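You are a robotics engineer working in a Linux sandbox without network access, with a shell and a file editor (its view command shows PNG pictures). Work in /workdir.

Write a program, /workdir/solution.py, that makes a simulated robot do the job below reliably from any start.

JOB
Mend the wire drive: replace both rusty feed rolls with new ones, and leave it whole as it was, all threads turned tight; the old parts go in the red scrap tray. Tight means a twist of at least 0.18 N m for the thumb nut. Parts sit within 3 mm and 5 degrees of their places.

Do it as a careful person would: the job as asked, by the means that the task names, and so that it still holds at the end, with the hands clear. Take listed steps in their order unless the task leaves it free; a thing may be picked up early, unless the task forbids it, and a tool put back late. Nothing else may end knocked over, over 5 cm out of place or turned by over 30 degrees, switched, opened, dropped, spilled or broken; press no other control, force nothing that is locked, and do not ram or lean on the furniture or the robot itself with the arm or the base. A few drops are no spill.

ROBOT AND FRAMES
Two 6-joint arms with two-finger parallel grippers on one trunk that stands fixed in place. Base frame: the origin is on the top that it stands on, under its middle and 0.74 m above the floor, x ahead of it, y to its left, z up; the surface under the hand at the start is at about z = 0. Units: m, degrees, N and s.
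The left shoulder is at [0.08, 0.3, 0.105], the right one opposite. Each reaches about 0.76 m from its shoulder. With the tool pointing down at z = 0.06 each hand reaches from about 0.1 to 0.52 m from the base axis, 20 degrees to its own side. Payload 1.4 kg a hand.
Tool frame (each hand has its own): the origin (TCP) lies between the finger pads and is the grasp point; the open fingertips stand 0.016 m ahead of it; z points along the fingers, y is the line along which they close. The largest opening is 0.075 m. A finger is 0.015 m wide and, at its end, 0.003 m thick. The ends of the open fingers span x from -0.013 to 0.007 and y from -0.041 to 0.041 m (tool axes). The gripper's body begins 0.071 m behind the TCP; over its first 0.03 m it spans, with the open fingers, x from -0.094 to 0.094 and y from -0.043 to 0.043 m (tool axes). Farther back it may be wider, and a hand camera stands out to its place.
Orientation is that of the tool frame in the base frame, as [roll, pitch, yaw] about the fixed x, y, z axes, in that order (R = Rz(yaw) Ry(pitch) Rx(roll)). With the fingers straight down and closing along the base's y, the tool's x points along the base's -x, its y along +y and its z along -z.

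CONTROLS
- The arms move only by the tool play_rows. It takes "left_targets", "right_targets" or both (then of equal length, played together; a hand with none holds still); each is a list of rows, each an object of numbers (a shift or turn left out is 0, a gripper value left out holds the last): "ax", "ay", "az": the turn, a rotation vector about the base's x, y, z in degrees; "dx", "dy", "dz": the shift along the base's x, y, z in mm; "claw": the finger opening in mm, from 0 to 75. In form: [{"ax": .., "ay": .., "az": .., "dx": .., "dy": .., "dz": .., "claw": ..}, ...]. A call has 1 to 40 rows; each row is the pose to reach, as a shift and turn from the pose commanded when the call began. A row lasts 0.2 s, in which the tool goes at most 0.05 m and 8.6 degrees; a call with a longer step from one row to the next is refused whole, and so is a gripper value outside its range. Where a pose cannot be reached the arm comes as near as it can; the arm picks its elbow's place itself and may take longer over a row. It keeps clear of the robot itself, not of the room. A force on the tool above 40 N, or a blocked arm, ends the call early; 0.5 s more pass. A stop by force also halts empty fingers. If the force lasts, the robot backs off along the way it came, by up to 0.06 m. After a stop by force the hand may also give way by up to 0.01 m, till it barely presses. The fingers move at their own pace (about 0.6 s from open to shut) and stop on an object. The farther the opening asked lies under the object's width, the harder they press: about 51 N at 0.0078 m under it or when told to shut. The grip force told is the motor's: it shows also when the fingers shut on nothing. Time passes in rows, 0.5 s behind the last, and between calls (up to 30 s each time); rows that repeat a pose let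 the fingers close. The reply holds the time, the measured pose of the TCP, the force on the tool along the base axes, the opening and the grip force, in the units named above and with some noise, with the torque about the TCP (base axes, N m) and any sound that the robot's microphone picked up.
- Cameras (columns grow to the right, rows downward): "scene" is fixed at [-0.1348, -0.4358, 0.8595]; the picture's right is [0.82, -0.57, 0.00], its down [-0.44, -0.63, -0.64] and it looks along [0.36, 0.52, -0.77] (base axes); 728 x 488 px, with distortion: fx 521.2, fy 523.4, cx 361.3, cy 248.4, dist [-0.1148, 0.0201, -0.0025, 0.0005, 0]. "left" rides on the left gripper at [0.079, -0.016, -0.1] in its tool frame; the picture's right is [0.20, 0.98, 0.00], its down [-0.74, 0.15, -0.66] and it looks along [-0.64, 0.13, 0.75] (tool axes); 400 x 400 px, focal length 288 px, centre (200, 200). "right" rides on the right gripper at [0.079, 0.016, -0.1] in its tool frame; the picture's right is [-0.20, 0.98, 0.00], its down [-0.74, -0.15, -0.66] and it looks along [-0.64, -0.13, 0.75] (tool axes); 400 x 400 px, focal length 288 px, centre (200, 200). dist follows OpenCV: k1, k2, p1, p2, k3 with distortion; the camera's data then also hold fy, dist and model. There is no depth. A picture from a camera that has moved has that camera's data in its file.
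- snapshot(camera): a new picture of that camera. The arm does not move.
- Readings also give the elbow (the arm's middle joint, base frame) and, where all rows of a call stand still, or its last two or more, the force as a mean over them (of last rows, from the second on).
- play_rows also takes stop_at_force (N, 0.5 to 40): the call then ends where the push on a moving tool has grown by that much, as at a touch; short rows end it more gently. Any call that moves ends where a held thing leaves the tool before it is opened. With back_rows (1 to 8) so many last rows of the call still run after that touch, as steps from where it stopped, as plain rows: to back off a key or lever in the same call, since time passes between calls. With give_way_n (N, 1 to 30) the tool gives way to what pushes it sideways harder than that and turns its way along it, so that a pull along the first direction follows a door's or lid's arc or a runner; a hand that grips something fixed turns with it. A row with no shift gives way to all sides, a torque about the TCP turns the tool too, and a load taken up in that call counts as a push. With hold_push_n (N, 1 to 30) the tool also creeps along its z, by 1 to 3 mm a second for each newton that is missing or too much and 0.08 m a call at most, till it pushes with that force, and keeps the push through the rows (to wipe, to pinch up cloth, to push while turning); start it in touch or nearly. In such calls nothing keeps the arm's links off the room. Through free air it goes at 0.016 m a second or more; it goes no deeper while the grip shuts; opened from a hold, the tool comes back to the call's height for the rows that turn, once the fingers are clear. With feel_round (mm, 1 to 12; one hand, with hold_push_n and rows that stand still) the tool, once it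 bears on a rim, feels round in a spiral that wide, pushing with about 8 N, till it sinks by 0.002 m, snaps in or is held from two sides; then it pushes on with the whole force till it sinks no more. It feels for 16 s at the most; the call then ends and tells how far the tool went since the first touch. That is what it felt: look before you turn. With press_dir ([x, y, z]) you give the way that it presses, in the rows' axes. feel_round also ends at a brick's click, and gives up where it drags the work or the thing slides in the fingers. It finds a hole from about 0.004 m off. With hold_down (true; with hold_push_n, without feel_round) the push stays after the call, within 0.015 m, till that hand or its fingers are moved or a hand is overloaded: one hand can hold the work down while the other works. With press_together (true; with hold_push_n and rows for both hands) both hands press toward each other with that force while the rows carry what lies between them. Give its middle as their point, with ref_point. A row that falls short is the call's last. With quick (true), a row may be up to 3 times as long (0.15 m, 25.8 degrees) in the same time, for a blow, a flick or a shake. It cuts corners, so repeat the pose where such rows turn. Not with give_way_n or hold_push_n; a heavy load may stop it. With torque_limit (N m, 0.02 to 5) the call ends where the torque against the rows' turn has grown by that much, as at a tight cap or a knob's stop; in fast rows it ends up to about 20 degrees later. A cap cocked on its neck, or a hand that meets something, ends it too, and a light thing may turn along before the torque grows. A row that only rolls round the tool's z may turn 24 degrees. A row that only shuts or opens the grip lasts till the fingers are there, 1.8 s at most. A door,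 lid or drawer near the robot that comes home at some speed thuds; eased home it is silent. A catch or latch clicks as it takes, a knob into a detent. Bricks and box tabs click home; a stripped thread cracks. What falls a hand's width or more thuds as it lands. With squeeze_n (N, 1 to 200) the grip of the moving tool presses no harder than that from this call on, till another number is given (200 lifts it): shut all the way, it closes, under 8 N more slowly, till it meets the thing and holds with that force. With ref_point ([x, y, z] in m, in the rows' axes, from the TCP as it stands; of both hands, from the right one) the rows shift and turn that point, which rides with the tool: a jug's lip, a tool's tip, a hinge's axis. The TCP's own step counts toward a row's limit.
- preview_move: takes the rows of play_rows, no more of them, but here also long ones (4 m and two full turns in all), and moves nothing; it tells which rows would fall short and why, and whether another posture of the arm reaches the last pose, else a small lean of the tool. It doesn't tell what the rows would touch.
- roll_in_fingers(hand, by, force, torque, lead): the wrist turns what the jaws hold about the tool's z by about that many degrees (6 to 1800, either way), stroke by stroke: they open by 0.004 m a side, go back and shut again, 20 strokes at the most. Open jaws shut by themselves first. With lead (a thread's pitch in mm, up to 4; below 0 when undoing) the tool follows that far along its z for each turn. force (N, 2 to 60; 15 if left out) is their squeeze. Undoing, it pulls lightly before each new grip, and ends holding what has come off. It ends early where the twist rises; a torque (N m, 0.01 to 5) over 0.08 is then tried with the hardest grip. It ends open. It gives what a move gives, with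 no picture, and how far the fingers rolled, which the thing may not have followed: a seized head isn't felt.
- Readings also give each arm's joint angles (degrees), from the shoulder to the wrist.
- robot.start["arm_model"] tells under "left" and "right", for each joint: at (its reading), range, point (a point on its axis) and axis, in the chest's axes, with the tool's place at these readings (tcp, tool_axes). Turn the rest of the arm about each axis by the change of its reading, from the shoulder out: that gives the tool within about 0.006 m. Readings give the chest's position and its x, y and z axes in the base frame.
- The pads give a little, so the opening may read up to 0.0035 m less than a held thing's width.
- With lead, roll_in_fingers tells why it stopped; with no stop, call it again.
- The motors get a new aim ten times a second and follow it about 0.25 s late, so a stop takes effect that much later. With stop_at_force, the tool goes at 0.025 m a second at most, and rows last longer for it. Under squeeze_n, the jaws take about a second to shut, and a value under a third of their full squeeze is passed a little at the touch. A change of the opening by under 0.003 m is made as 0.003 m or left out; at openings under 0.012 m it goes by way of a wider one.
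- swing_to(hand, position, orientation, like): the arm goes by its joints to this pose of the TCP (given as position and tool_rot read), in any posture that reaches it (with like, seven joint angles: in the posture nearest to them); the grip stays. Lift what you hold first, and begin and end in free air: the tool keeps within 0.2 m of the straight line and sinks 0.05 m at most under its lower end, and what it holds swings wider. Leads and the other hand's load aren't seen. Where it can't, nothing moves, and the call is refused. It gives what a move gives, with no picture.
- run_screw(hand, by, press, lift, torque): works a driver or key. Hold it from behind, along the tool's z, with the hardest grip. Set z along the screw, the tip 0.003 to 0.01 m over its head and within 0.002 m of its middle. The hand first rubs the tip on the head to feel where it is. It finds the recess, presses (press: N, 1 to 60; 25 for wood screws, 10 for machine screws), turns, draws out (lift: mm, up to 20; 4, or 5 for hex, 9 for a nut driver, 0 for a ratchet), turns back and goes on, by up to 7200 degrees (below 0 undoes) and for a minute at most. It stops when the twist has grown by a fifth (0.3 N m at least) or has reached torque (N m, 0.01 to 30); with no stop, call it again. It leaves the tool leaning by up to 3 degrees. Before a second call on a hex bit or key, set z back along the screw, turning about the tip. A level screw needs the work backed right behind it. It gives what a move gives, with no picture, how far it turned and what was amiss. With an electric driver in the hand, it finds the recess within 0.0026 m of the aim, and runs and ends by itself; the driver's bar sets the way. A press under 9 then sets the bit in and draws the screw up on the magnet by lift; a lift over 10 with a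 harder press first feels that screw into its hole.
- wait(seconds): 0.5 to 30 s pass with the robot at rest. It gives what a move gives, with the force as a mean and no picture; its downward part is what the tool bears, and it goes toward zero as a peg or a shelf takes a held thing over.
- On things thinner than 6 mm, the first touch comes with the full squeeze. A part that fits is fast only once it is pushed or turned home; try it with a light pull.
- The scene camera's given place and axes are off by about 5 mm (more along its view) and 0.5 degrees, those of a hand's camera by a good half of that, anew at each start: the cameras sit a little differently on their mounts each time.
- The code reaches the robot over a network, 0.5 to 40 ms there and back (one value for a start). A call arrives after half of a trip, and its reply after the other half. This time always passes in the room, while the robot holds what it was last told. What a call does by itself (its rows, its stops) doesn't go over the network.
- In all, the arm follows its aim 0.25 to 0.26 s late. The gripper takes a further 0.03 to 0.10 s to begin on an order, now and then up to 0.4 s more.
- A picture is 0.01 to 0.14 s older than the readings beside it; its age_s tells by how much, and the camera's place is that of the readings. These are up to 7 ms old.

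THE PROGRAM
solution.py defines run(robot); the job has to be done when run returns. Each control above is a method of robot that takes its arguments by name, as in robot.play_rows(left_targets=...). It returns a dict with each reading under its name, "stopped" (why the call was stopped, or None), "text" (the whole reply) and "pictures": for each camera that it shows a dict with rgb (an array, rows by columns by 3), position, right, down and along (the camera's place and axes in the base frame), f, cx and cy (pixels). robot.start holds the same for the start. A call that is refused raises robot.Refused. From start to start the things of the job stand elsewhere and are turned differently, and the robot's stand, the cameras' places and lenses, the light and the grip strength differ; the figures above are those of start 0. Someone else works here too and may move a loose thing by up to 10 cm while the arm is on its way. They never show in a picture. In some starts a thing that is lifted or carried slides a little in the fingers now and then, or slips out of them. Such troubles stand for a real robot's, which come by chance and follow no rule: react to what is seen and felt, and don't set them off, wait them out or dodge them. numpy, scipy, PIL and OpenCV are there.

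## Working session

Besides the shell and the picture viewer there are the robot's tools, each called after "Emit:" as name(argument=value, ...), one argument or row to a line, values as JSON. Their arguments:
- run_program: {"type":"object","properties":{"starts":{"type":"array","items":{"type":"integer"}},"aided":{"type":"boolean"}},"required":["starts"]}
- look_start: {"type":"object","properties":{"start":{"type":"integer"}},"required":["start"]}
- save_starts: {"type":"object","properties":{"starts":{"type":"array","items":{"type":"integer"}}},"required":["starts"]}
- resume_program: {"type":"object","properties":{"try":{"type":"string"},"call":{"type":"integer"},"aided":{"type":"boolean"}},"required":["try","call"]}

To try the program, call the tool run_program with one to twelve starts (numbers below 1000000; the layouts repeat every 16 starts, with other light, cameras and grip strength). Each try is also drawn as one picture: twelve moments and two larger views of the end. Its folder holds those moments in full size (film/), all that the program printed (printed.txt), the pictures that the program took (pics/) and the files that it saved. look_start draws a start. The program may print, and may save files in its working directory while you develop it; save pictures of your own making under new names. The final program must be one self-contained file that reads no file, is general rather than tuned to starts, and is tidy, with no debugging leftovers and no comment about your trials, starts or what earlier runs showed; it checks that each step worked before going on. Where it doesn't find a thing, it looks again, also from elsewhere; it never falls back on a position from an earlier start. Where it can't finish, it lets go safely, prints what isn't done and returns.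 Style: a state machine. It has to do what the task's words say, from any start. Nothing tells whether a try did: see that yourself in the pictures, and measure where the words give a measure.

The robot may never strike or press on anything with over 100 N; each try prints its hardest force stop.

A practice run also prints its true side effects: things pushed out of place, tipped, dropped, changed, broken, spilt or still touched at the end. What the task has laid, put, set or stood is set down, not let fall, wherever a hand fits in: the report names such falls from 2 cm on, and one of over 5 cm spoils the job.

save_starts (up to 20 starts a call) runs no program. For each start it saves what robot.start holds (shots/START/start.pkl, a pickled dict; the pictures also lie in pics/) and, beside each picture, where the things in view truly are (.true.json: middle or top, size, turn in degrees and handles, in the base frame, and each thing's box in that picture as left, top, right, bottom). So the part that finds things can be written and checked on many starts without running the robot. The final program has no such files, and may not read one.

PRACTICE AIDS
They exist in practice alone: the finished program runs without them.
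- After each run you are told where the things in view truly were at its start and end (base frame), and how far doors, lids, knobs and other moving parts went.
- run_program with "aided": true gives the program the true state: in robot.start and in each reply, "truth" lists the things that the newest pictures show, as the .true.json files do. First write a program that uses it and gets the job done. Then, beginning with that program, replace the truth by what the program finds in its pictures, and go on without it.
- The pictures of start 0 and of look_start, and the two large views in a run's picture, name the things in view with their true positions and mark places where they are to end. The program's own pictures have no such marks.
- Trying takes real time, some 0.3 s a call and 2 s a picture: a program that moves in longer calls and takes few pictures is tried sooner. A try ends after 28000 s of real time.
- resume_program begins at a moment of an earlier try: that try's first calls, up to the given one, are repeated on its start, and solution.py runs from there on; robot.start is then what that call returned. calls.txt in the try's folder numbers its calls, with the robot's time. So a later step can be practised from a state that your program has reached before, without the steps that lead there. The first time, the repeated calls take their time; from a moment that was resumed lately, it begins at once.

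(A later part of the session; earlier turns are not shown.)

```bash
cd /workdir && ls src dev runs | head -120 && wc -l src/*.py && cat src/00_head.py src/10_solids.py src/15_parts.py
```

```text
dev:
a.py
b.py
ba.py
base.py
c.py
c1.png
c2.png
c3.png
cam.py
chk.py
crop.py
d.py
dbg.py
dry.py
e1.py
e2.py
e3.py
e4.py
e5.py
e6.py
e7.py
e8.py
ed.py
f1.py
fing.pkl
fing.py
kin.py
lib.py
m.png
m0.png
m1.png
m2.png
m3.png
mk.sh
model0.py
mont.py
o.png
off.py
ortho.py
p1.pkl
pic.py
t1.py
t10.py
t11.py
t12.py
t13.py
t14.py
t15.py
t16.py
t17.py
t2.py
t3.py
t4.py
t5.py
t6.py
t7.py
t8.py
t9.py
tri.py
views.pkl
x1.py
x2.py

runs:
002_start0
003_start0
004_start0
005_start0
006_start0
007_start0
008_start0
011_start0
011_start1
011_start2
011_start3
011_start4
011_start8
012_start3
012_start4
013_start0
014_start0
015_start0
016_start0
017_start0
017_start3
018_start0
018_start3
019_start0
019_start11
019_start2
019_start3
019_start5
019_start9

src:
00_head.py
10_solids.py
15_parts.py
20_vision.py
30_hand.py
40_arm.py
45_plan.py
50_world.py
55_hands.py
58_fit.py
60_job.py
  103 src/00_head.py
  116 src/10_solids.py
   87 src/15_parts.py
  309 src/20_vision.py
   92 src/30_hand.py
  251 src/40_arm.py
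   74 src/45_plan.py
  207 src/50_world.py
  255 src/55_hands.py
   79 src/58_fit.py
  120 src/60_job.py
 1693 total
"""Replace the two feed rolls of the wire drive.

The program is a state machine (see Job at the end).  The hand cameras are the
measuring instruments: solid models of the drive and of its parts are fitted to
the edges in their pictures, which gives the true pose of the hand beside the
drive and of whatever the hand is about to take or already holds.
"""
import enum
import itertools

import cv2
import numpy as np
from scipy import ndimage
from scipy.spatial.transform import Rotation

MM = 1e-3
UP = np.array([0.0, 0.0, 1.0])


# ---------------------------------------------------------------------------
# Poses (4 x 4 matrices)
# ---------------------------------------------------------------------------

def pose(position=(0, 0, 0), axes=None):
    T = np.eye(4)
    T[:3, 3] = position
    if axes is not None:
        T[:3, :3] = axes
    return T


def inv(T):
    return pose(-T[:3, :3].T @ T[:3, 3], T[:3, :3].T)


def apply(T, points):
    return np.asarray(points) @ T[:3, :3].T + T[:3, 3]


def apply_all(poses, points):
    return points @ poses[:, :3, :3].transpose(0, 2, 1) + poses[:, None, :3, 3]


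def turn(rotvec):
    return Rotation.from_rotvec(rotvec).as_matrix()


def turn_z(degrees):
    return turn(np.radians(degrees) * UP)


def rotvec(axes):
    return Rotation.from_matrix(axes).as_rotvec()


def small(v):
    """The pose of a shift v[:3] and a turn v[3:]."""
    return pose(v[:3], turn(v[3:]))


def unsmall(T):
    return np.r_[T[:3, 3], rotvec(T[:3, :3])]


def shifted(T, shift):
    return pose(T[:3, 3] + shift, T[:3, :3])


def turned_about(T, point, axes):
    return pose(point + axes @ (T[:3, 3] - point), axes @ T[:3, :3])


def unit(v):
    return v / np.maximum(np.linalg.norm(v, axis=-1, keepdims=True), 1e-12)


def turn_between(a, b):
    """The shortest turn that takes direction a to direction b."""
    axis = np.cross(a, b)
    return turn(unit(axis) * np.arctan2(np.linalg.norm(axis), a @ b))


def angle_between(a, b):
    return np.degrees(np.arctan2(np.linalg.norm(np.cross(a, b)), a @ b))


def heading(v):
    return np.degrees(np.arctan2(v[1], v[0]))


def wrap(degrees, period=360.0):
    return (degrees + period / 2) % period - period / 2


def flat(v):
    return np.array([v[0], v[1], 0.0])


def gap(a, b):
    """The level distance between two points."""
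    return float(np.hypot(a[0] - b[0], a[1] - b[1]))


# ---------------------------------------------------------------------------
# Solid models
# ---------------------------------------------------------------------------

GREY, BLACK, YELLOW, RUST, BLUE, GREEN, RED, STEEL, WOOD = range(9)
# Look of each material beside the grey bench: log brightness, redness, yellowness.
LOOKS = np.array([[0.0, 0.0, 0.0], [-1.2, 0.0, 0.0], [-0.05, 0.27, 1.3], [-0.6, 0.29, 0.31], [-0.1, -0.4, -0.65],
                  [-0.9, -0.56, -0.21], [-0.35, 0.92, 0.52], [0.1, 0.0, 0.0], [0.1, 0.23, 0.44]])
# Of the coloured materials: the least chroma, and how far the hue may stray (degrees).
TINTS = {YELLOW: (0.58, 10), RUST: (0.23, 9), BLUE: (0.25, 18), GREEN: (0.25, 16), RED: (0.6, 10), WOOD: (0.29, 7)}
ALONG_X = turn([0, np.pi / 2, 0])
ALONG_Y = turn([np.pi / 2, 0, 0])


class Solid:
    """A box, or a tube about its own z.  Sizes are half sizes; of a tube: radius, bore, length."""

    def __init__(self, is_box, frame, size, material, weight):
        self.is_box, self.frame, self.size = is_box, frame, np.asarray(size, float)
        self.material, self.weight = material, weight

    def moved(self, T, weight=1.0):
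        return Solid(self.is_box, T @ self.frame, self.size, self.material, self.weight * weight)

    def hit(self, origin, rays):
        """How far each ray goes till it meets the solid (inf if it misses), and the face met."""
        o = (origin - self.frame[:3, 3]) @ self.frame[:3, :3]
        d = rays @ self.frame[:3, :3]
        d = np.where(np.abs(d) < 1e-9, 1e-9, d)
        slab_in = (-np.sign(d) * self.size - o) / d
        slab_out = (np.sign(d) * self.size - o) / d
        if self.is_box:
            near = slab_in.max(1)
            return np.where((near < slab_out.min(1)) & (near > 0), near, np.inf), slab_in.argmax(1)
        a, b, c = d[:, 0] ** 2 + d[:, 1] ** 2, d[:, :2] @ o[:2], o[:2] @ o[:2]
        root = b * b - a * (c - self.size[0] ** 2)
        half = np.sqrt(np.maximum(root, 0))
        near = np.maximum((-b - half) / a, slab_in[:, 2])
        far = np.minimum((-b + half) / a, slab_out[:, 2])
        face = np.where(near > slab_in[:, 2], 0, 2)
        if self.size[1] > 0:
            in_bore = a * near ** 2 + 2 * b * near + c < self.size[1] ** 2
            wall = (-b + np.sqrt(np.maximum(b * b - a * (c - self.size[1] ** 2), 0))) / a
            near, face = np.where(in_bore, wall, near), np.where(in_bore, 1, face)
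        return np.where((root > 0) & (near < far) & (near > 0), near, np.inf), face

    def distance(self, points):
        """How far points lie from the solid, or from the room under it."""
        points = np.maximum(points, [-np.inf, -np.inf, self.frame[2, 3]])
        p = np.abs((points - self.frame[:3, 3]) @ self.frame[:3, :3])
        if self.is_box:
            out = p - self.size
        else:
            out = np.stack([np.hypot(p[..., 0], p[..., 1]), p[..., 2]], -1) - self.size[::2]
        return np.linalg.norm(np.maximum(out, 0), axis=-1) + np.minimum(out.max(-1), 0)

    def outline(self, eye, step):
        """Points along the edges and contours, their tangents, and which edge each lies on."""
        lines, circles = [], []
        if self.is_box:
            for i in range(3):
                for s, t in ((1, 1), (1, -1), (-1, 1), (-1, -1)):
                    middle = np.roll([0.0, s, t], i) * self.size
                    lines.append((middle, np.eye(3)[i], self.size[i]))
        else:
            radius, bore, length = self.size
            circles = [(r, z) for r in (radius, bore) if r > 0 for z in (length, -length)]
            o = (eye - self.frame[:3, 3]) @ self.frame[:3, :3]
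            if np.hypot(o[0], o[1]) > radius:
                spread = np.arccos(radius / np.hypot(o[0], o[1]))
                for a in np.arctan2(o[1], o[0]) + np.array([spread, -spread]):
                    lines.append((radius * np.array([np.cos(a), np.sin(a), 0]), UP, length))
        points, tangents = [np.zeros((0, 3))], [np.zeros((0, 3))]
        for middle, along, length in lines:
            n = int(2 * length / step)
            points.append(middle + np.outer((np.arange(n) - (n - 1) / 2) * step, along))
            tangents.append(np.tile(along, (n, 1)))
        for r, z in circles:
            a = np.linspace(0, 2 * np.pi, max(10, int(2 * np.pi * r / step)), endpoint=False)
            points.append(np.c_[r * np.cos(a), r * np.sin(a), np.full(len(a), z)])
            tangents.append(np.c_[-np.sin(a), np.cos(a), np.zeros(len(a))])
        edge = np.concatenate([np.full(len(p), i) for i, p in enumerate(points)])
        return apply(self.frame, np.vstack(points)), np.vstack(tangents) @ self.frame[:3, :3].T, edge


def box(x, y, size_x, size_y, z0, z1, material, weight=1.0, yaw=0.0):
    frame = pose(np.array([x, y, (z0 + z1) / 2]) * MM, turn_z(yaw))
    return Solid(True, frame, np.array([size_x, size_y, z1 - z0]) * MM / 2, material, weight)


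def disc(x, y, radius, z0, z1, material, weight=1.0, bore=0.0):
    frame = pose(np.array([x, y, (z0 + z1) / 2]) * MM)
    return Solid(False, frame, np.array([radius, bore, (z1 - z0) / 2]) * MM, material, weight)


def rod(middle, axes, radius, length, material, weight=1.0):
    return Solid(False, pose(np.array(middle) * MM, axes), np.array([radius, 0, length / 2]) * MM,
                 material, weight)


def placed(solids, T, weight=1.0):
    """The solids at pose T; with weight 0 they only hide what lies behind them."""
    return [s.moved(T, weight) for s in solids]


def cast(solids, origin, rays):
    """For each ray the depth, the index of the solid met (-1 for none) and its face."""
    depth = np.full(len(rays), np.inf)
    index, face = np.full(len(rays), -1), np.zeros(len(rays), int)
    for i, solid in enumerate(solids):
        d, f = solid.hit(origin, rays)
        nearer = d < depth
        depth[nearer], index[nearer], face[nearer] = d[nearer], i, f[nearer]
    return depth, index, face


# ---------------------------------------------------------------------------
# The parts (mm).  The drive's frame lies on the bench under the middle of the
# guard, with x toward the motor.  A loose part's frame lies in its underside.
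# ---------------------------------------------------------------------------

SHAFT_X, SHAFT_Y = 16.0, 33.0
GUARD_SEAT, ROLL_SEAT, NUT_SEAT = 78.0, 90.0, 102.0
HUB_TOP, STUD_TOP, PIN_TOP, PIN_Y = 100.0, 109.0, 102.0, 78.0


def drive_body():
    solids = [box(37.4, 0, 149.3, 189.7, 68.8, 76.2, STEEL, 0.5),
              box(36.1, 0, 9.3, 7.4, 78, 97, YELLOW),
              disc(-3.2, 0, 16.2, 78, 86.1, BLACK, 0.5),
              box(34.7, 0, 114.6, 149.4, 0, 0.1, GREEN, 0.3),
              box(32, 0, 104.6, 104.6, 0, 68.8, GREEN, 0),
              rod((125, 0, 35), ALONG_X, 28, 110, BLACK, 0)]
    for s in (1, -1):
        x, y = SHAFT_X, s * SHAFT_Y
        solids += [disc(0, s * 78.4, 3.9, 78, 101, STEEL, 0.3),
                   box(36.2, s * 83.2, 17.1, 17.5, 78, 102.4, STEEL, 0.3),
                   rod((36.2, s * 83.3, 93.6), ALONG_Y, 3.6, 40.6, YELLOW),
                   disc(x, y, 22.9, 78, 89, BLACK, 0.5),
                   disc(x, y, 15, 89, 89.6, STEEL),
                   disc(x, y, 10.8, 89.6, 99.6, STEEL, 0.5),
                   disc(x, y, 3.2, 99.6, 108, STEEL, 0.3),
                   box(84.2, s * 32.9, 62.5, 16, 79.7, 88, BLACK, yaw=s * 60),
                   disc(72.2, s * 12.1, 4.8, 88, 92.7, STEEL),
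                   disc(90.2, s * 43.3, 14.9, 88.6, 101.8, STEEL),
                   disc(90.2, s * 43.3, 4.8, 101.8, 102.7, BLACK)]
    return solids


def guard_body():
    solids = [box(0, 0, 72.2, 176.5, 46.2, 46.5, YELLOW), box(0, 0, 14.5, 49, 46.5, 64.7, YELLOW, 0.3)]
    return solids + [disc(0, s * PIN_Y, 7.5, 0, 46.2, YELLOW) for s in (1, -1)]


def tray_body():
    walls = [box(s * 53.5, 0, 3, 150, 0, 30, RED) for s in (1, -1)]
    return walls + [box(0, s * 73.5, 110, 3, 0, 30, RED) for s in (1, -1)] + [box(0, 0, 104, 144, 0, 4, RED, 0.01)]


def on_shafts(height):
    return [pose(np.array([SHAFT_X, s * SHAFT_Y, height]) * MM) for s in (1, -1)]


class Kind:
    """A kind of thing: its solids, its seats on the drive, and how it is gripped.

    top is the height of its coloured face, entry the height over its seat at
    which it meets its pin, tips_at that of the fingertips over its underside.
    """

    def __init__(self, name, solids, colour, top, seats=(), entry=0.0, width=0.0, tips_at=0.0,
                 yaws=range(0, 360, 10), leans=(-25, -15, 0, 10, 20, 30, 40)):
        self.name, self.solids, self.colour, self.seats = name, solids, colour, seats
        self.top, self.entry, self.width, self.tips_at = top * MM, entry * MM, width * MM, tips_at * MM
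        self.yaws, self.leans = yaws, leans
        self.opening = self.width + 14 * MM
        self.hull = np.vstack([s.outline(np.zeros(3), 0.012)[0] for s in solids if s.material != BLUE])
        top = self.hull[self.hull[:, 2] > self.top - 0.5 * MM]
        self.outline = np.vstack([top[::2] * [1, 1, 0], top[::4] * [0.5, 0.5, 0], np.zeros(3)])
        self.radius = np.linalg.norm(self.hull[:, :2], axis=1).max()


DRIVE = drive_body()
GUARD = Kind("guard", guard_body(), YELLOW, 46.5, [pose(GUARD_SEAT * MM * UP)], PIN_TOP - GUARD_SEAT,
             width=50, tips_at=50, yaws=(0, 180), leans=(20, 30))
OLD_ROLL = Kind("rusty roll", [disc(0, 0, 20, 0, 12, RUST, bore=11.2)], RUST, 12,
                on_shafts(ROLL_SEAT), HUB_TOP - ROLL_SEAT, width=40, tips_at=2.5)
NEW_ROLL = Kind("new roll", [disc(0, 0, 20, 0, 12, STEEL, 0.5, bore=11.2), disc(0, 0, 18, 11.9, 12.05, BLUE, bore=13)],
                BLUE, 12, on_shafts(ROLL_SEAT), HUB_TOP - ROLL_SEAT, width=40, tips_at=2.5)
NUT = Kind("thumb nut", [disc(0, 0, 14.4, 0, 14.4, BLACK)], BLACK, 14.4,
           on_shafts(NUT_SEAT), STUD_TOP - NUT_SEAT, width=29, tips_at=3.5)
TRAY = Kind("scrap tray", tray_body(), RED, 18)
BOARD = Kind("peg board", [box(0, 0, 70, 150, 0, 12, WOOD)] + [disc(0, s * 37, 8, 12, 20, WOOD, 0.01) for s in (1, -1)],
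             WOOD, 12)
MAST = [disc(0, 0, 48, 0, 100, BLACK), box(-90, 0, 200, 60, 0, 600, BLACK)]
BENCH = box(300, 0, 2000, 2000, -200, 0, GREY)


def on_bench(point):
    """Whether a point lies on the part of the bench where the hands can work."""
    return -0.02 < point[0] < 0.58 and abs(point[1]) < 0.65
```

```bash
cd /workdir && cat src/30_hand.py src/40_arm.py
```

```text
# ---------------------------------------------------------------------------
# The gripper, as its own camera sees it
# ---------------------------------------------------------------------------

# Outline of a finger in the tool frame (mm; y from the finger's inner face outward).
FINGER = np.array([[-46.94, 2.01, -32.0], [-17.94, 0.19, 1.15], [-4.6, 0.0, 14.95],
                   [6.06, 1.78, 19.64], [6.01, 7.71, -12.46], [6.48, 17.9, -38.0]])
FINGER_SAMPLES = (20, 5, 2, 9, 14)
FINGER_SHADOW = np.array([[-60.0, 1.0, -47.0], [-17.9, 0.2, 1.2], [-4.6, 0.0, 15.0], [5.0, 1.8, 17.0],
                          [6.0, 7.7, -12.5], [7.0, 33.0, -60.0], [-60.0, 33.0, -71.0]])
BODY_EDGE = np.array([[-20.0, 150.0, -51.0], [-20.0, -150.0, -51.0]])


def nominal_mount(side):
    """The hand camera's pose in the tool frame, as drawn."""
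    s = 1 if side == "left" else -1
    axes = [[s * 0.203, -0.7385, -0.643], [0.9792, s * 0.153, s * 0.1333], [0.0, -0.6567, 0.7542]]
    return pose([0.0787, -s * 0.0164, -0.1003], Rotation.from_matrix(axes).as_matrix())


def finger_points(outline, sign, opening):
    return outline * [1, sign, 1] * MM + [0, sign * opening / 2, 0]


def measure_mount(picture, side, opening):
    """The camera's true pose in the tool frame, from the outlines of the open fingers."""
    points, tangents = [], []
    for sign in (1, -1):
        corners = finger_points(FINGER, sign, opening)
        for a, b, n in zip(corners, corners[1:], FINGER_SAMPLES):
            points.append(a + np.outer((np.arange(n) + 0.8) / (n + 0.6), b - a))
            tangents.append(np.tile(unit(b - a) * sign, (n, 1)))
    points, tangents = np.vstack(points), np.vstack(tangents)
    guess, cov = inv(nominal_mount(side)), spread(2.5, 0.4, nominal_mount(side))
    fit = Fit(guess)
    for reach, sigmas in ((24, (12, 10, 8, 6, 5, 4)), (10, (4, 3, 3, 2)), (6, (1.5, 1, 1))):
        seen = apply(fit.T, points)
        along = picture.project(seen + 1e-4 * tangents @ fit.T[:3, :3].T) - picture.project(seen)
        edges = Edges(picture, seen, unit(along)[:, ::-1] * [1, -1], np.tile([0.5, 0, 0], (len(seen), 1)),
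                      np.ones(len(seen)), reach)
        fit = settle(picture, edges, fit.T, guess, cov, sigmas)
    return inv(fit.T), fit.agreement


def mask_gripper(picture, mount, opening):
    """Takes the pixels that show the gripper itself out of the picture."""
    covered = np.zeros(picture.free.shape, np.uint8)

    def pixels(points):
        return picture.project(apply(inv(mount), points))

    shapes = [pixels(finger_points(FINGER_SHADOW, sign, opening)) for sign in (1, -1)]
    edge = pixels(BODY_EDGE * MM)
    shapes.append(np.vstack([edge, edge[::-1] + [0, 400]]))
    for shape in shapes:
        cv2.fillPoly(covered, [np.round(shape).astype(np.int32)], 1)
    picture.free = cv2.dilate(covered, np.ones((7, 7), np.uint8)) == 0
    picture.balance()


# The finger's sections (mm): z, least x, thickness.
FINGER_SECTIONS = ((16, -4, 3), (8, -12, 4), (0, -19, 5), (-12, -30, 8), (-25, -41, 13), (-38, -56, 20),
                   (-46, -68, 31), (-52, -92, 32), (-64, -92, 32))
PINCH = np.array([0.0, 0.0, 10.0]) * MM
TIP_CORNERS = np.array([[5.0, 0.0, 16.0], [-4.0, 0.0, 16.0]]) * MM


def hand_hull(mount, opening):
    """Points all over the hand, in the tool frame."""
    half = opening / MM / 2
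    points = [(x, s * y, z) for z, least, thickness in FINGER_SECTIONS for s in (1, -1)
              for x in np.linspace(least, 5.5, 2 + int(-least / 22)) for y in (half, half + thickness)]
    points += [(x, y, z) for x in (-92, -44, 5) for y in (-47, 0, 47) for z in (-56, -75)]
    points += [(-44 + 45 * np.cos(a), 35 * np.sin(a), z) for a in np.arange(8) * np.pi / 4 for z in (-100, -140, -180)]
    camera = mount[:3, 3] / MM + [6, 0, -8]
    points += [camera + [x, y, z] for x in (-17, 17) for y in (-15, 15) for z in (-17, 17)]
    points += [camera * [k, k, 1] for k in (0.2, 0.45, 0.7)]
    return np.array(points, float) * MM


def downward(yaw, lean=0.0):
    """Tool axes with the fingers down, pointing by lean toward the heading yaw, away from the camera."""
    return turn_z(yaw) @ turn([0, -np.radians(lean), 0]) @ np.diag([-1.0, 1.0, -1.0])


def grasp(kind, yaw, lean):
    """The tool's pose in the frame of a thing that it grips."""
    axes = downward(yaw, lean)
    height = kind.tips_at - ((TIP_CORNERS - PINCH) @ axes.T)[:, 2].min()
    return pose(height * UP - axes @ PINCH, axes)


# ---------------------------------------------------------------------------
# The arms
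# ---------------------------------------------------------------------------

class Trouble(Exception):
    """A step did not work; the job looks at the state of things and goes on from there."""


class Moved(Trouble):
    """A thing lies elsewhere now, so the step has to be planned anew."""


class Chain:
    """An arm's kinematics, for many postures at once."""

    def __init__(self, model, chest):
        self.used = [i for i, (low, high) in enumerate(model["range"]) if high > low]
        self.home = np.radians(model["at"])[self.used]
        self.limits = np.radians(model["range"])[self.used].T
        self.points = apply(chest, np.array(model["point"])[self.used])
        self.axes = unit(np.array(model["axis"])[self.used]) @ chest[:3, :3].T
        self.tool = chest @ pose(model["tcp"], Rotation.from_matrix(np.transpose(model["tool_axes"])).as_matrix())

    def forward(self, postures):
        """The tool poses, and for each joint the motion that it gives to the base's origin."""
        T = np.tile(np.eye(4), (len(postures), 1, 1))
        twists = np.zeros((len(postures), 6, len(self.used)))
        for i, (point, axis) in enumerate(zip(self.points, self.axes)):
            twists[:, 3:, i] = T[:, :3, :3] @ axis
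            twists[:, :3, i] = np.cross(T[:, :3, :3] @ point + T[:, :3, 3], twists[:, 3:, i])
            step = np.tile(np.eye(4), (len(postures), 1, 1))
            step[:, :3, :3] = turn(np.outer(postures[:, i] - self.home[i], axis))
            step[:, :3, 3] = point - step[:, :3, :3] @ point
            T = T @ step
        return T @ self.tool, twists

    def solve(self, goals, seed, limits):
        """The postures nearest to the goals, place before direction, and by how much they miss (m)."""
        postures = np.clip(np.broadcast_to(seed, (len(goals), len(self.used))), *limits)
        for weight in [0.2] * 14 + [0.02] * 8:
            T, twists = self.forward(postures)
            error = np.c_[goals[:, :3, 3] - T[:, :3, 3],
                          weight * rotvec(goals[:, :3, :3] @ T[:, :3, :3].transpose(0, 2, 1))]
            miss = np.linalg.norm(error * ([1] * 3 + [0.1 / weight] * 3), axis=1)
            if miss.max() < 1e-5:
                break
            J = np.concatenate([twists[:, :3] + np.cross(twists[:, 3:], T[:, :3, 3:], axis=1),
                                weight * twists[:, 3:]], axis=1)
            pull = np.einsum("nij,ni->nj", J, error)
            stuck = (postures <= limits[0]) & (pull < 0) | (postures >= limits[1]) & (pull > 0)
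            J = J * ~stuck[:, None]
            step = np.linalg.solve(J.transpose(0, 2, 1) @ J + (0.02 * weight) ** 2 * np.eye(J.shape[2]),
                                   (pull * ~stuck)[..., None])[..., 0]
            step /= np.maximum(1, np.abs(step).max(1, keepdims=True) / 0.5)
            postures = np.clip(postures + step, *limits)
        return postures, miss


def between(a, b, shift_step, turn_step=7.0):
    """The poses after a, up to b, on the straight way."""
    shift, spin = b[:3, 3] - a[:3, 3], rotvec(b[:3, :3] @ a[:3, :3].T)
    n = int(max(1, np.ceil(np.linalg.norm(shift) / shift_step), np.ceil(np.degrees(np.linalg.norm(spin)) / turn_step)))
    return [pose(a[:3, 3] + k / n * shift, turn(k / n * spin) @ a[:3, :3]) for k in range(1, n + 1)]


class Arm:
    """One arm.  Its poses are true ones: the motors' readings with the joints' errors taken out."""

    def __init__(self, robot, side):
        start = robot.start
        self.robot, self.side = robot, side
        self.model = start["arm_model"][side]
        self.chest = pose(start["chest position"], np.transpose(start["chest axes"]))
        self.drawn = Chain(self.model, self.chest)
        self.calibrate(np.zeros(6), np.zeros(3))
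        self.mount = nominal_mount(side)
        self.held, self.grip = None, None
        self.sees_drive = False
        self.take_in(start)
        self.forget_aim()

    def calibrate(self, offsets, foot_shift):
        self.offsets = offsets
        self.chain = Chain(self.model, shifted(self.chest, foot_shift))
        self.foot = flat(self.chain.points[0])

    def take_in(self, reply):
        self.reply = reply
        rpy = reply[self.side + "_tool_rot"]
        self.reading = pose(reply[self.side + "_position"], Rotation.from_euler("xyz", rpy, degrees=True).as_matrix())
        told = np.radians(reply[self.side + "_joint angles"])[self.chain.used]
        self.joints = self.drawn.solve(self.reading[None], told, [told - 0.1, told + 0.1])[0][0]
        self.width = reply[self.side + "_width"]

    def forget_aim(self):
        self.aim, self.wanted, self.trim = self.reading, self.joints, np.zeros(6)

    @property
    def posture(self):
        return self.joints + self.offsets

    @property
    def pose(self):
        return self.chain.forward(self.posture[None])[0][0]

    @property
    def goal(self):
        """Where the tool was last sent."""
        return self.chain.forward((self.wanted + self.offsets)[None])[0][0]

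    @property
    def lag(self):
        return self.pose[:3, 3] - self.goal[:3, 3]

    @property
    def camera(self):
        return self.pose @ self.mount

    def solve(self, goals, seed=None):
        limits = self.chain.limits + self.offsets + np.radians([[1.0], [-1.0]])
        return self.chain.solve(np.asarray(goals), self.wanted + self.offsets if seed is None else seed, limits)

    def play(self, postures, claw=None, **options):
        """Moves through the postures, with the fingers going to the opening claw."""
        wanted = np.asarray(postures) - self.offsets
        aims = [pose(T[:3, 3] + self.trim[:3], turn(self.trim[3:]) @ T[:3, :3]) for T in self.drawn.forward(wanted)[0]]
        steps = [T for a, b in zip([self.aim] + aims, aims) for T in between(a, b, 0.048, 24 if "quick" in options else 8.4)]
        for first in range(0, len(steps), 40):
            rows = []
            for T in steps[first:first + 40]:
                move = np.r_[(T[:3, 3] - self.aim[:3, 3]) / MM, np.degrees(rotvec(T[:3, :3] @ self.aim[:3, :3].T))]
                rows.append(dict(zip(("dx", "dy", "dz", "ax", "ay", "az"), move.tolist())))
                if claw is not None:
                    rows[-1]["claw"] = float(claw / MM)
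            self.take_in(self.robot.play_rows(**{self.side + "_targets": rows}, **options))
            self.aim = T
            if self.reply["stopped"]:
                self.forget_aim()
                raise Trouble(self.reply["stopped"])
        self.wanted = wanted[-1]

    def follow(self, goals, seeds=None, **options):
        """Moves through tool poses.  At the end of its reach the tool leans, but it keeps to their places."""
        postures = self.solve(goals, seeds)[0]
        reached = self.chain.forward(postures)[0]
        jumps = np.abs(np.diff(postures, axis=0, prepend=[self.wanted + self.offsets]))
        if np.abs(reached - goals)[:, :3, 3].max() > 4 * MM or jumps.max() > np.radians(30):
            raise Trouble("the %s arm can't follow that way" % self.side)
        self.play(postures, **options)

    def line(self, goal, step=0.02, **options):
        self.follow(between(self.goal, goal, step), **options)

    def shift(self, shift, step=0.01, **options):
        self.line(shifted(self.goal, shift), step, **options)

    def twist(self, degrees, rise=0.0):
        """Turns the tool about the upright through its fingertips, counterclockwise as seen from above."""
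        start, posture = self.goal, self.wanted + self.offsets
        axis = apply(start, PINCH)
        parts = np.linspace(0, 1, int(np.ceil(abs(degrees) / 15)) + 1)[1:]
        goals = [shifted(turned_about(start, axis, turn_z(degrees * part)), rise * part * UP) for part in parts]
        wrist = np.eye(6)[5] * np.radians(degrees) * self.chain.forward(posture[None])[1][0, 5, 5]
        self.follow(goals, posture + np.outer(parts, wrist), quick=True)

    def stay(self, rows=1, **options):
        self.play([self.wanted + self.offsets] * rows, **options)

    def correct(self, level, upright):
        """Aims beyond the goal by what the soft joints lack.  False if that is within the given bounds."""
        error = np.r_[-self.lag, rotvec(self.goal[:3, :3] @ self.pose[:3, :3].T)]
        error[2] *= abs(error[2]) > upright
        if not error[2] and max(np.linalg.norm(error[:2]), 0.05 * np.linalg.norm(error[3:])) < level:
            return False
        most = np.r_[[12 * MM] * 3, np.radians([3] * 3)]
        self.trim = np.clip(self.trim + 0.8 * error, -most, most)
        return True

    def steady(self, level, upright=2 * MM, tries=5):
        for _ in range(tries):
            if not self.correct(level, upright):
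                return
            self.stay()

    def picture(self):
        picture = Picture(self.robot.snapshot(camera=self.side)["pictures"][self.side])
        mask_gripper(picture, self.mount, self.width)
        return picture


class Calibration:
    """A Kalman filter for the drive's pose and for each arm's errors.

    An arm's errors are those of its joints, with a lasting part and a part that
    fades as the arm moves on, and a shift of its foot.
    """

    LASTING = np.radians([1.0, 2.0, 2.0, 3.5, 2.5, 2.5])
    FADING = np.radians([0.15, 0.2, 0.25, 0.35, 0.3, 0.3])
    FOOT = np.array([12.0, 8.0, 4.0]) * MM

    def __init__(self, arms):
        self.arms = arms
        self.drive = None
        self.errors = np.zeros((len(arms), 15))
        self.cov = np.diag(np.r_[np.zeros(6), np.tile(np.r_[self.LASTING, self.FADING, self.FOOT], len(arms))] ** 2)
        self.last = [arm.joints for arm in arms]

    def suppose(self, drive, cov):
        self.drive = drive
        self.cov[:6], self.cov[:, :6] = 0, 0
        self.cov[:6, :6] = cov

    def fade(self, arm):
        k = self.arms.index(arm)
        fading = np.arange(6) + 15 * k + 12
        keep = 0.98 * np.exp(-np.linalg.norm(arm.joints - self.last[k]) / np.radians(80))
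        self.last[k] = arm.joints
        self.errors[k, 6:12] *= keep
        self.cov[fading] *= keep
        self.cov[:, fading] *= keep
        self.cov[fading, fading] += (1 - keep ** 2) * self.FADING ** 2
        self.hand_out()

    def expect(self, arm):
        """The drive's pose in the arm's camera, its covariance, and how it hangs on the state."""
        first = 6 + 15 * self.arms.index(arm)
        twists = arm.chain.forward(arm.posture[None])[1][0]
        H = np.zeros((6, len(self.cov)))
        H[:, :6] = np.eye(6)
        H[:, first:first + 15] = -twist_map(inv(self.drive)) @ np.c_[twists, twists, np.eye(6, 3)]
        return inv(arm.camera) @ self.drive, H @ self.cov @ H.T, H

    def learn(self, arm, fit):
        before = np.zeros(len(self.cov))
        for _ in range(3):
            guess, cov, H = self.expect(arm)
            gain = self.cov @ H.T @ np.linalg.solve(np.eye(6) + fit.info @ cov, fit.info)
            change = gain @ (unsmall(inv(guess) @ fit.T) + H @ before)
            self.drive = self.drive @ small((change - before)[:6])
            self.errors += (change - before)[6:].reshape(self.errors.shape)
            before = change
            self.hand_out()
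        self.cov = self.cov - gain @ H @ self.cov
        self.cov = (self.cov + self.cov.T) / 2

    def hand_out(self):
        for arm, errors in zip(self.arms, self.errors):
            arm.calibrate(errors[:6] + errors[6:12], errors[12:])
```

```bash
cd /workdir && cat src/45_plan.py src/50_world.py
```

```text
# ---------------------------------------------------------------------------
# Planning
# ---------------------------------------------------------------------------

def clearance(poses, hull, obstacles):
    """For each tool pose: the least room left beyond what is needed, and how cramped it is."""
    points = apply_all(poses, hull)
    needed = 0.06 * np.maximum(np.linalg.norm(hull - PINCH, axis=1) - 0.025, 0)
    least, cramped = np.ones(len(poses)), np.zeros(len(poses))
    low, high = points.min((0, 1)), points.max((0, 1))
    for solid in obstacles:
        middle = solid.frame[:3, 3]
        near = np.linalg.norm(solid.size) + 0.06
        if gap(np.clip(middle, low, high), middle) < near and low[2] < middle[2] + near:
            room = solid.distance(points) - needed
            least = np.minimum(least, room.min(1))
            cramped += np.exp(-np.maximum(room, -0.01) / (0.003 + needed)).max(1) ** 2
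    return least, np.sqrt(cramped)


def rate(arm, goals, hull, obstacles, margin=0.0):
    """The cost of each tool pose as a place to work and to rise from (inf if it won't do)."""
    goals = np.asarray(goals)
    postures, miss = arm.solve(goals, arm.chain.home)
    cost = np.full(len(goals), np.inf)
    fits = np.flatnonzero(miss < 0.3 * MM)
    if len(fits):
        goals, postures = goals[fits], postures[fits]
        raised_miss = arm.solve(goals + np.pad(0.025 * UP[:, None], ((0, 1), (3, 0))), postures)[1]
        room, cramped = clearance(goals, hull, obstacles)
        joints = np.degrees(postures - arm.offsets)
        spare = np.minimum(joints - np.degrees(arm.chain.limits[0]), np.degrees(arm.chain.limits[1]) - joints)
        strain = np.exp(-spare / 4).sum(1) + (joints[:, 5] / 200) ** 2 + ((joints[:, 4] - 90) / 100) ** 2
        reach = np.linalg.norm((goals[:, :3, 3] - arm.foot)[:, :2], axis=1)
        total = 4 * cramped + strain + raised_miss / 0.005 + (reach / 0.45) ** 4
        cost[fits] = np.where((room > margin) & (raised_miss < 12 * MM), total, np.inf)
    return cost


def swing(a, b):
    n = int(np.ceil(np.degrees(np.abs(b - a).max()) / 6)) + 1
    return np.linspace(a, b, n + 1)[1:]


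def find_way(arm, posture, hull, obstacles):
    """Postures that lead to the given one: up, round by the joints, and down."""
    start = arm.wanted + arm.offsets
    ends = arm.chain.forward(np.array([start, posture]))[0]

    def climb(k, height):
        rise = max(0.0, height - ends[k][2, 3])
        seed = (start, posture)[k]
        return np.vstack([seed, arm.solve(between(ends[k], shifted(ends[k], rise * UP), 0.02), seed)[0]])

    best = (np.inf, None)
    allowed = min(0.0, clearance(ends, hull, obstacles)[0].min() - 2 * MM)
    for height in (0.0, 0.07, 0.11, 0.15, 0.18, 0.21, 0.24):
        up, down = climb(0, height), climb(1, height)[::-1]
        turned = np.r_[up[-1, :5], down[0, 5]], np.r_[down[0, :5], up[-1, 5]]
        for via in (None,) + turned:
            across = swing(up[-1], down[0]) if via is None else np.vstack([swing(up[-1], via), swing(via, down[0])])
            way = np.vstack([up[1:], across, down[1:]])
            poses = arm.chain.forward(way)[0]
            room = clearance(poses, hull, obstacles)[0]
            travel = np.linalg.norm(np.diff(poses[:, :2, 3], axis=0, prepend=ends[:1, :2, 3]), axis=1)
            travel += 0.1 * np.abs(np.diff(way[:, 5], prepend=start[5]))
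            cost = 0.002 * len(way) + 30 * travel @ np.exp(-np.maximum(room, -0.02) / 0.008)
            if room.min() > allowed and cost < best[0]:
                best = (cost, way)
    if best[1] is None:
        raise Trouble("no free way for the %s hand" % arm.side)
    return best[1]


# ---------------------------------------------------------------------------
# What is known of the workplace
# ---------------------------------------------------------------------------

class Thing:
    """A thing sits on one of its seats, lies loose (at T), is held by an arm, or is missing."""

    def __init__(self, kind, seat=None):
        self.kind, self.seat, self.T = kind, seat, None
        self.last_seen = None
        self.in_view = False
        self.fast = seat is not None


class Cell:
    """The arms and the things, kept up to date by every picture of a hand camera."""

    def __init__(self, robot):
        self.robot = robot
        self.arms = [Arm(robot, side) for side in ("left", "right")]
        self.calibration = Calibration(self.arms)
        self.things = [Thing(kind, seat) for kind in (GUARD, NUT, OLD_ROLL) for seat in range(len(kind.seats))]
        self.things += [Thing(kind) for kind in (NEW_ROLL, NEW_ROLL, TRAY, BOARD)]
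        self.glimpses = []

    @property
    def drive(self):
        return self.calibration.drive

    @property
    def furniture(self):
        return MAST + [disc(*arm.foot[:2] / MM, 50, 0, 350, BLACK) for arm in self.arms]

    def all(self, *kinds):
        return [thing for thing in self.things if thing.kind in kinds]

    def pose_of(self, thing):
        for arm in self.arms:
            if arm.held is thing:
                return arm.pose @ inv(arm.grip)
        if thing.seat is not None and self.drive is not None:
            return self.drive @ thing.kind.seats[thing.seat]
        return thing.T

    def resting(self, thing):
        """The thing's pose, raised out of whatever it seems to be sunk into."""
        T = self.pose_of(thing)
        if thing.seat is not None:
            return T
        under = [s for other in self.all(TRAY, BOARD) if other.T is not None for s in placed(other.kind.solids, other.T)]
        support = 0.02 - cast(under + [BENCH], flat(T[:3, 3]) + 0.02 * UP, -UP[None])[0][0]
        return shifted(T, max(0.0, min(support, 0.013) - T[2, 3], -apply(T, thing.kind.hull)[:, 2].min()) * UP)

    def missing(self, *kinds):
        return [thing for thing in self.all(*kinds) if self.pose_of(thing) is None]

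    def solids(self, but=(), drive=True):
        solids = placed(DRIVE, self.drive) if drive and self.drive is not None else []
        for thing in self.things:
            if thing not in but and self.pose_of(thing) is not None:
                solids += placed(thing.kind.solids, self.pose_of(thing))
        return solids

    def obstacles(self, but=()):
        """Till the drive is found, the whole bench is taken to be as high as the drive."""
        bench = BENCH if self.drive is not None else BENCH.moved(pose(0.155 * UP))
        return self.solids([*but] + [arm.held for arm in self.arms]) + self.furniture + [bench]

    def behind(self, points):
        """How far points reach into the room behind the drive, which is not surveyed and so is shunned."""
        x, y, z = np.moveaxis(points - (self.drive[:3, 3] if self.drive is not None else [0.2, 0, 0]), -1, 0)
        return np.maximum(np.minimum(x - 0.4 * z - 0.16, 0.38 - np.abs(y)).max(-1), 0)

    def rate(self, arm, goals, opening, but=(), margin=0.0):
        """The cost of tool poses among all that is known."""
        goals, hull = np.asarray(goals), hand_hull(arm.mount, opening)
        return rate(arm, goals, hull, self.obstacles(but), margin) + self.behind(apply_all(goals, hull)) / 0.02

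    # Pictures

    def visible(self, arm, picture, points, but=()):
        """Which of the points the picture shows, unhidden and from near enough."""
        camera = arm.camera
        seen = apply(inv(camera), points)
        depth = cast(self.solids(but), camera[:3, 3], points - camera[:3, 3])[0]
        near = (seen[:, 2] > 0.03) & (np.linalg.norm(seen, axis=1) < 0.45)
        return picture.shows(picture.project(seen)) & near & (depth > 0.98)

    def fit(self, arm, picture, solids, T, cov, others, searches=1):
        """Fits solids that are thought to lie at T; the others may hide them."""
        to_camera = inv(arm.camera)
        hiding = [s for s in placed(others, to_camera, 0.0)
                  if np.linalg.norm(s.frame[:2, 3]) - s.frame[2, 3] < 1.5 * np.linalg.norm(s.size)]
        FITS[:] = [(solids, to_camera @ T, cov, hiding, searches)]  # DBG
        return fit_pose(picture, solids, to_camera @ T, cov, hiding, searches)

    def look(self, arm):
        """Takes a picture and brings everything in it up to date."""
        picture = arm.picture()
        self.calibration.fade(arm)
        if self.drive is None:
            self.notice_drive(arm, picture)
        if self.drive is not None:
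            if arm.held:
                self.measure_grip(arm, picture)
            self.measure_drive(arm, picture)
            for thing in self.things:
                if thing.T is not None:
                    self.follow(arm, picture, thing)
            for kind in (GUARD, TRAY, BOARD, NEW_ROLL, OLD_ROLL, NUT):
                if self.missing(kind):
                    self.notice(arm, picture, kind)
        return picture

    def assembly(self):
        seated = [thing for thing in self.things if thing.seat is not None]
        return seated, DRIVE + [s for t in seated for s in placed(t.kind.solids, t.kind.seats[t.seat])]

    def notice_drive(self, arm, picture):
        solids = self.assembly()[1]
        top = pose((GUARD_SEAT * MM + GUARD.top) * UP)
        for T in patches(picture, arm.camera, GUARD, top[2, 3])[:2]:
            guesses = [pose(flat(T[:3, 3]), T[:3, :3] @ turn_z(flip)) for flip in (0, 180)]
            fit = max((self.fit(arm, picture, solids, guess, spread(12, 5, top), [], 3) for guess in guesses),
                      key=lambda f: f.count)
            note("notice drive", T[:3, 3] / MM, "%.2f %.0f" % (fit.agreement, fit.count))  # DBG
            if fit.agreement > 0.68 and fit.count > 150:
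                seen = arm.camera @ fit.T
                self.calibration.suppose(pose(flat(seen[:3, 3]), turn_z(heading(seen[:3, 0]))),
                                         spread(np.array([100, 100, 1.5]), np.array([0.1, 0.1, 20])))
                self.calibration.learn(arm, fit)
                return
            self.glimpses.append((GUARD, apply(T, GUARD.top * UP)))

    def measure_drive(self, arm, picture):
        seated, solids = self.assembly()
        arm.sees_drive = False
        marks = np.array([s.frame[:3, 3] for s in placed(solids, self.drive)])
        if self.visible(arm, picture, marks + 0.03 * UP, self.things).sum() < 4:
            return
        cov = self.calibration.expect(arm)[1] + spread(1, 0.3, inv(self.drive) @ arm.pose)
        fit = self.fit(arm, picture, solids, self.drive, cov, self.solids(seated, drive=False),
                       3 if np.trace(cov[3:, 3:]) > np.radians(2) ** 2 else 1)
        before = inv(self.drive) @ arm.pose  # DBG
        if fit.agreement > 0.6 and fit.count > 40:
            self.calibration.learn(arm, fit)
            arm.sees_drive = True
        note("drive %.2f %.0f" % (fit.agreement, fit.count), "jump", mmdeg(unsmall(inv(before) @ inv(self.drive) @ arm.pose)))  # DBG
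        keep(arm, picture, "drive", solids, fit)  # DBG

    def measure_grip(self, arm, picture):
        thing = arm.held
        cov = spread(np.array([3, 0.7, 3]), np.array([1.5, 6, 2]), arm.grip @ pose(PINCH))
        fit = self.fit(arm, picture, thing.kind.solids, self.pose_of(thing), cov, self.solids([thing]))
        thing.in_view = fit.agreement > 0.55
        note("grip %.2f %.0f" % (fit.agreement, fit.count), mmdeg(unsmall(inv(arm.grip @ pose(PINCH)) @ arm.grip @ arm.mount @ fit.T @ arm.grip @ pose(PINCH))))  # DBG
        keep(arm, picture, "grip", thing.kind.solids, fit)  # DBG
        if thing.in_view:
            arm.grip = inv(arm.mount @ fit.T)

    def locate(self, arm, picture, thing, T, doubt):
        """The thing's pose near T, or None.  It lies level unless the picture clearly says otherwise."""
        kind, others = thing.kind, self.solids([thing])
        level = pose(T[:3, 3], turn_z(heading(T[:3, 0])))
        middle = pose(kind.top / 2 * UP)
        shift = np.array([doubt, doubt, 6])
        best = self.fit(arm, picture, kind.solids, level, spread(shift, np.array([1, 1, 5]), middle), others, 2)
        if kind.radius < 0.03:
            for guess in (T, arm.camera @ best.T):
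                fit = self.fit(arm, picture, kind.solids, guess, spread(shift, np.array([15, 15, 1]), middle), others)
                if fit.agreement > best.agreement + 0.05 and angle_between((arm.camera @ fit.T)[:3, 2], UP) > 7:
                    best = fit
        note("locate", kind.name, "%.2f %.0f" % (best.agreement, best.count), against_truth(self, kind, arm.camera @ best.T))  # DBG
        keep(arm, picture, kind.name, kind.solids, best)  # DBG
        return arm.camera @ best.T if best.agreement > 0.6 and best.count > 10 else None

    def follow(self, arm, picture, thing):
        shown = self.visible(arm, picture, apply(thing.T, thing.kind.hull) + 2 * MM * UP, [thing]).mean()
        T = self.locate(arm, picture, thing, thing.T, 8) if shown > 0.4 else None
        thing.in_view = T is not None
        if thing.in_view:
            thing.T = T
        elif shown > 0.8 and np.linalg.norm(thing.T[:3, 3] - arm.camera[:3, 3]) < 0.3:
            thing.last_seen, thing.T = thing.T[:3, 3], None

    def is_new(self, kind, point):
        """Whether a thing seen there is neither a known one nor a part of the robot."""
        known = [self.pose_of(thing) for thing in self.all(kind)]
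        return (all(T is None or gap(T[:3, 3], point) > 1.5 * kind.radius for T in known)
                and all(s.distance(point + 0.01 * UP) > 0 for s in self.furniture))

    def notice(self, arm, picture, kind):
        for T in patches(picture, arm.camera, kind, kind.top)[:4]:
            missing, top = self.missing(kind), apply(T, kind.top * UP)
            if missing and self.is_new(kind, T[:3, 3]) and self.visible(arm, picture, top[None], self.all(TRAY, BOARD))[0]:
                T = self.locate(arm, picture, missing[0], T, 10)
                if T is None:
                    self.glimpses.append((kind, top))
                elif self.is_new(kind, T[:3, 3]):
                    missing[0].T, missing[0].in_view = T, True

    def overview(self, kind, height):
        """Where the scene camera shows something of the kind's colour and size."""
        picture = Picture(self.robot.snapshot(camera="scene")["pictures"]["scene"])
        return [apply(T, kind.top * UP) for T in patches(picture, picture.given, kind, height)[:4]]
```

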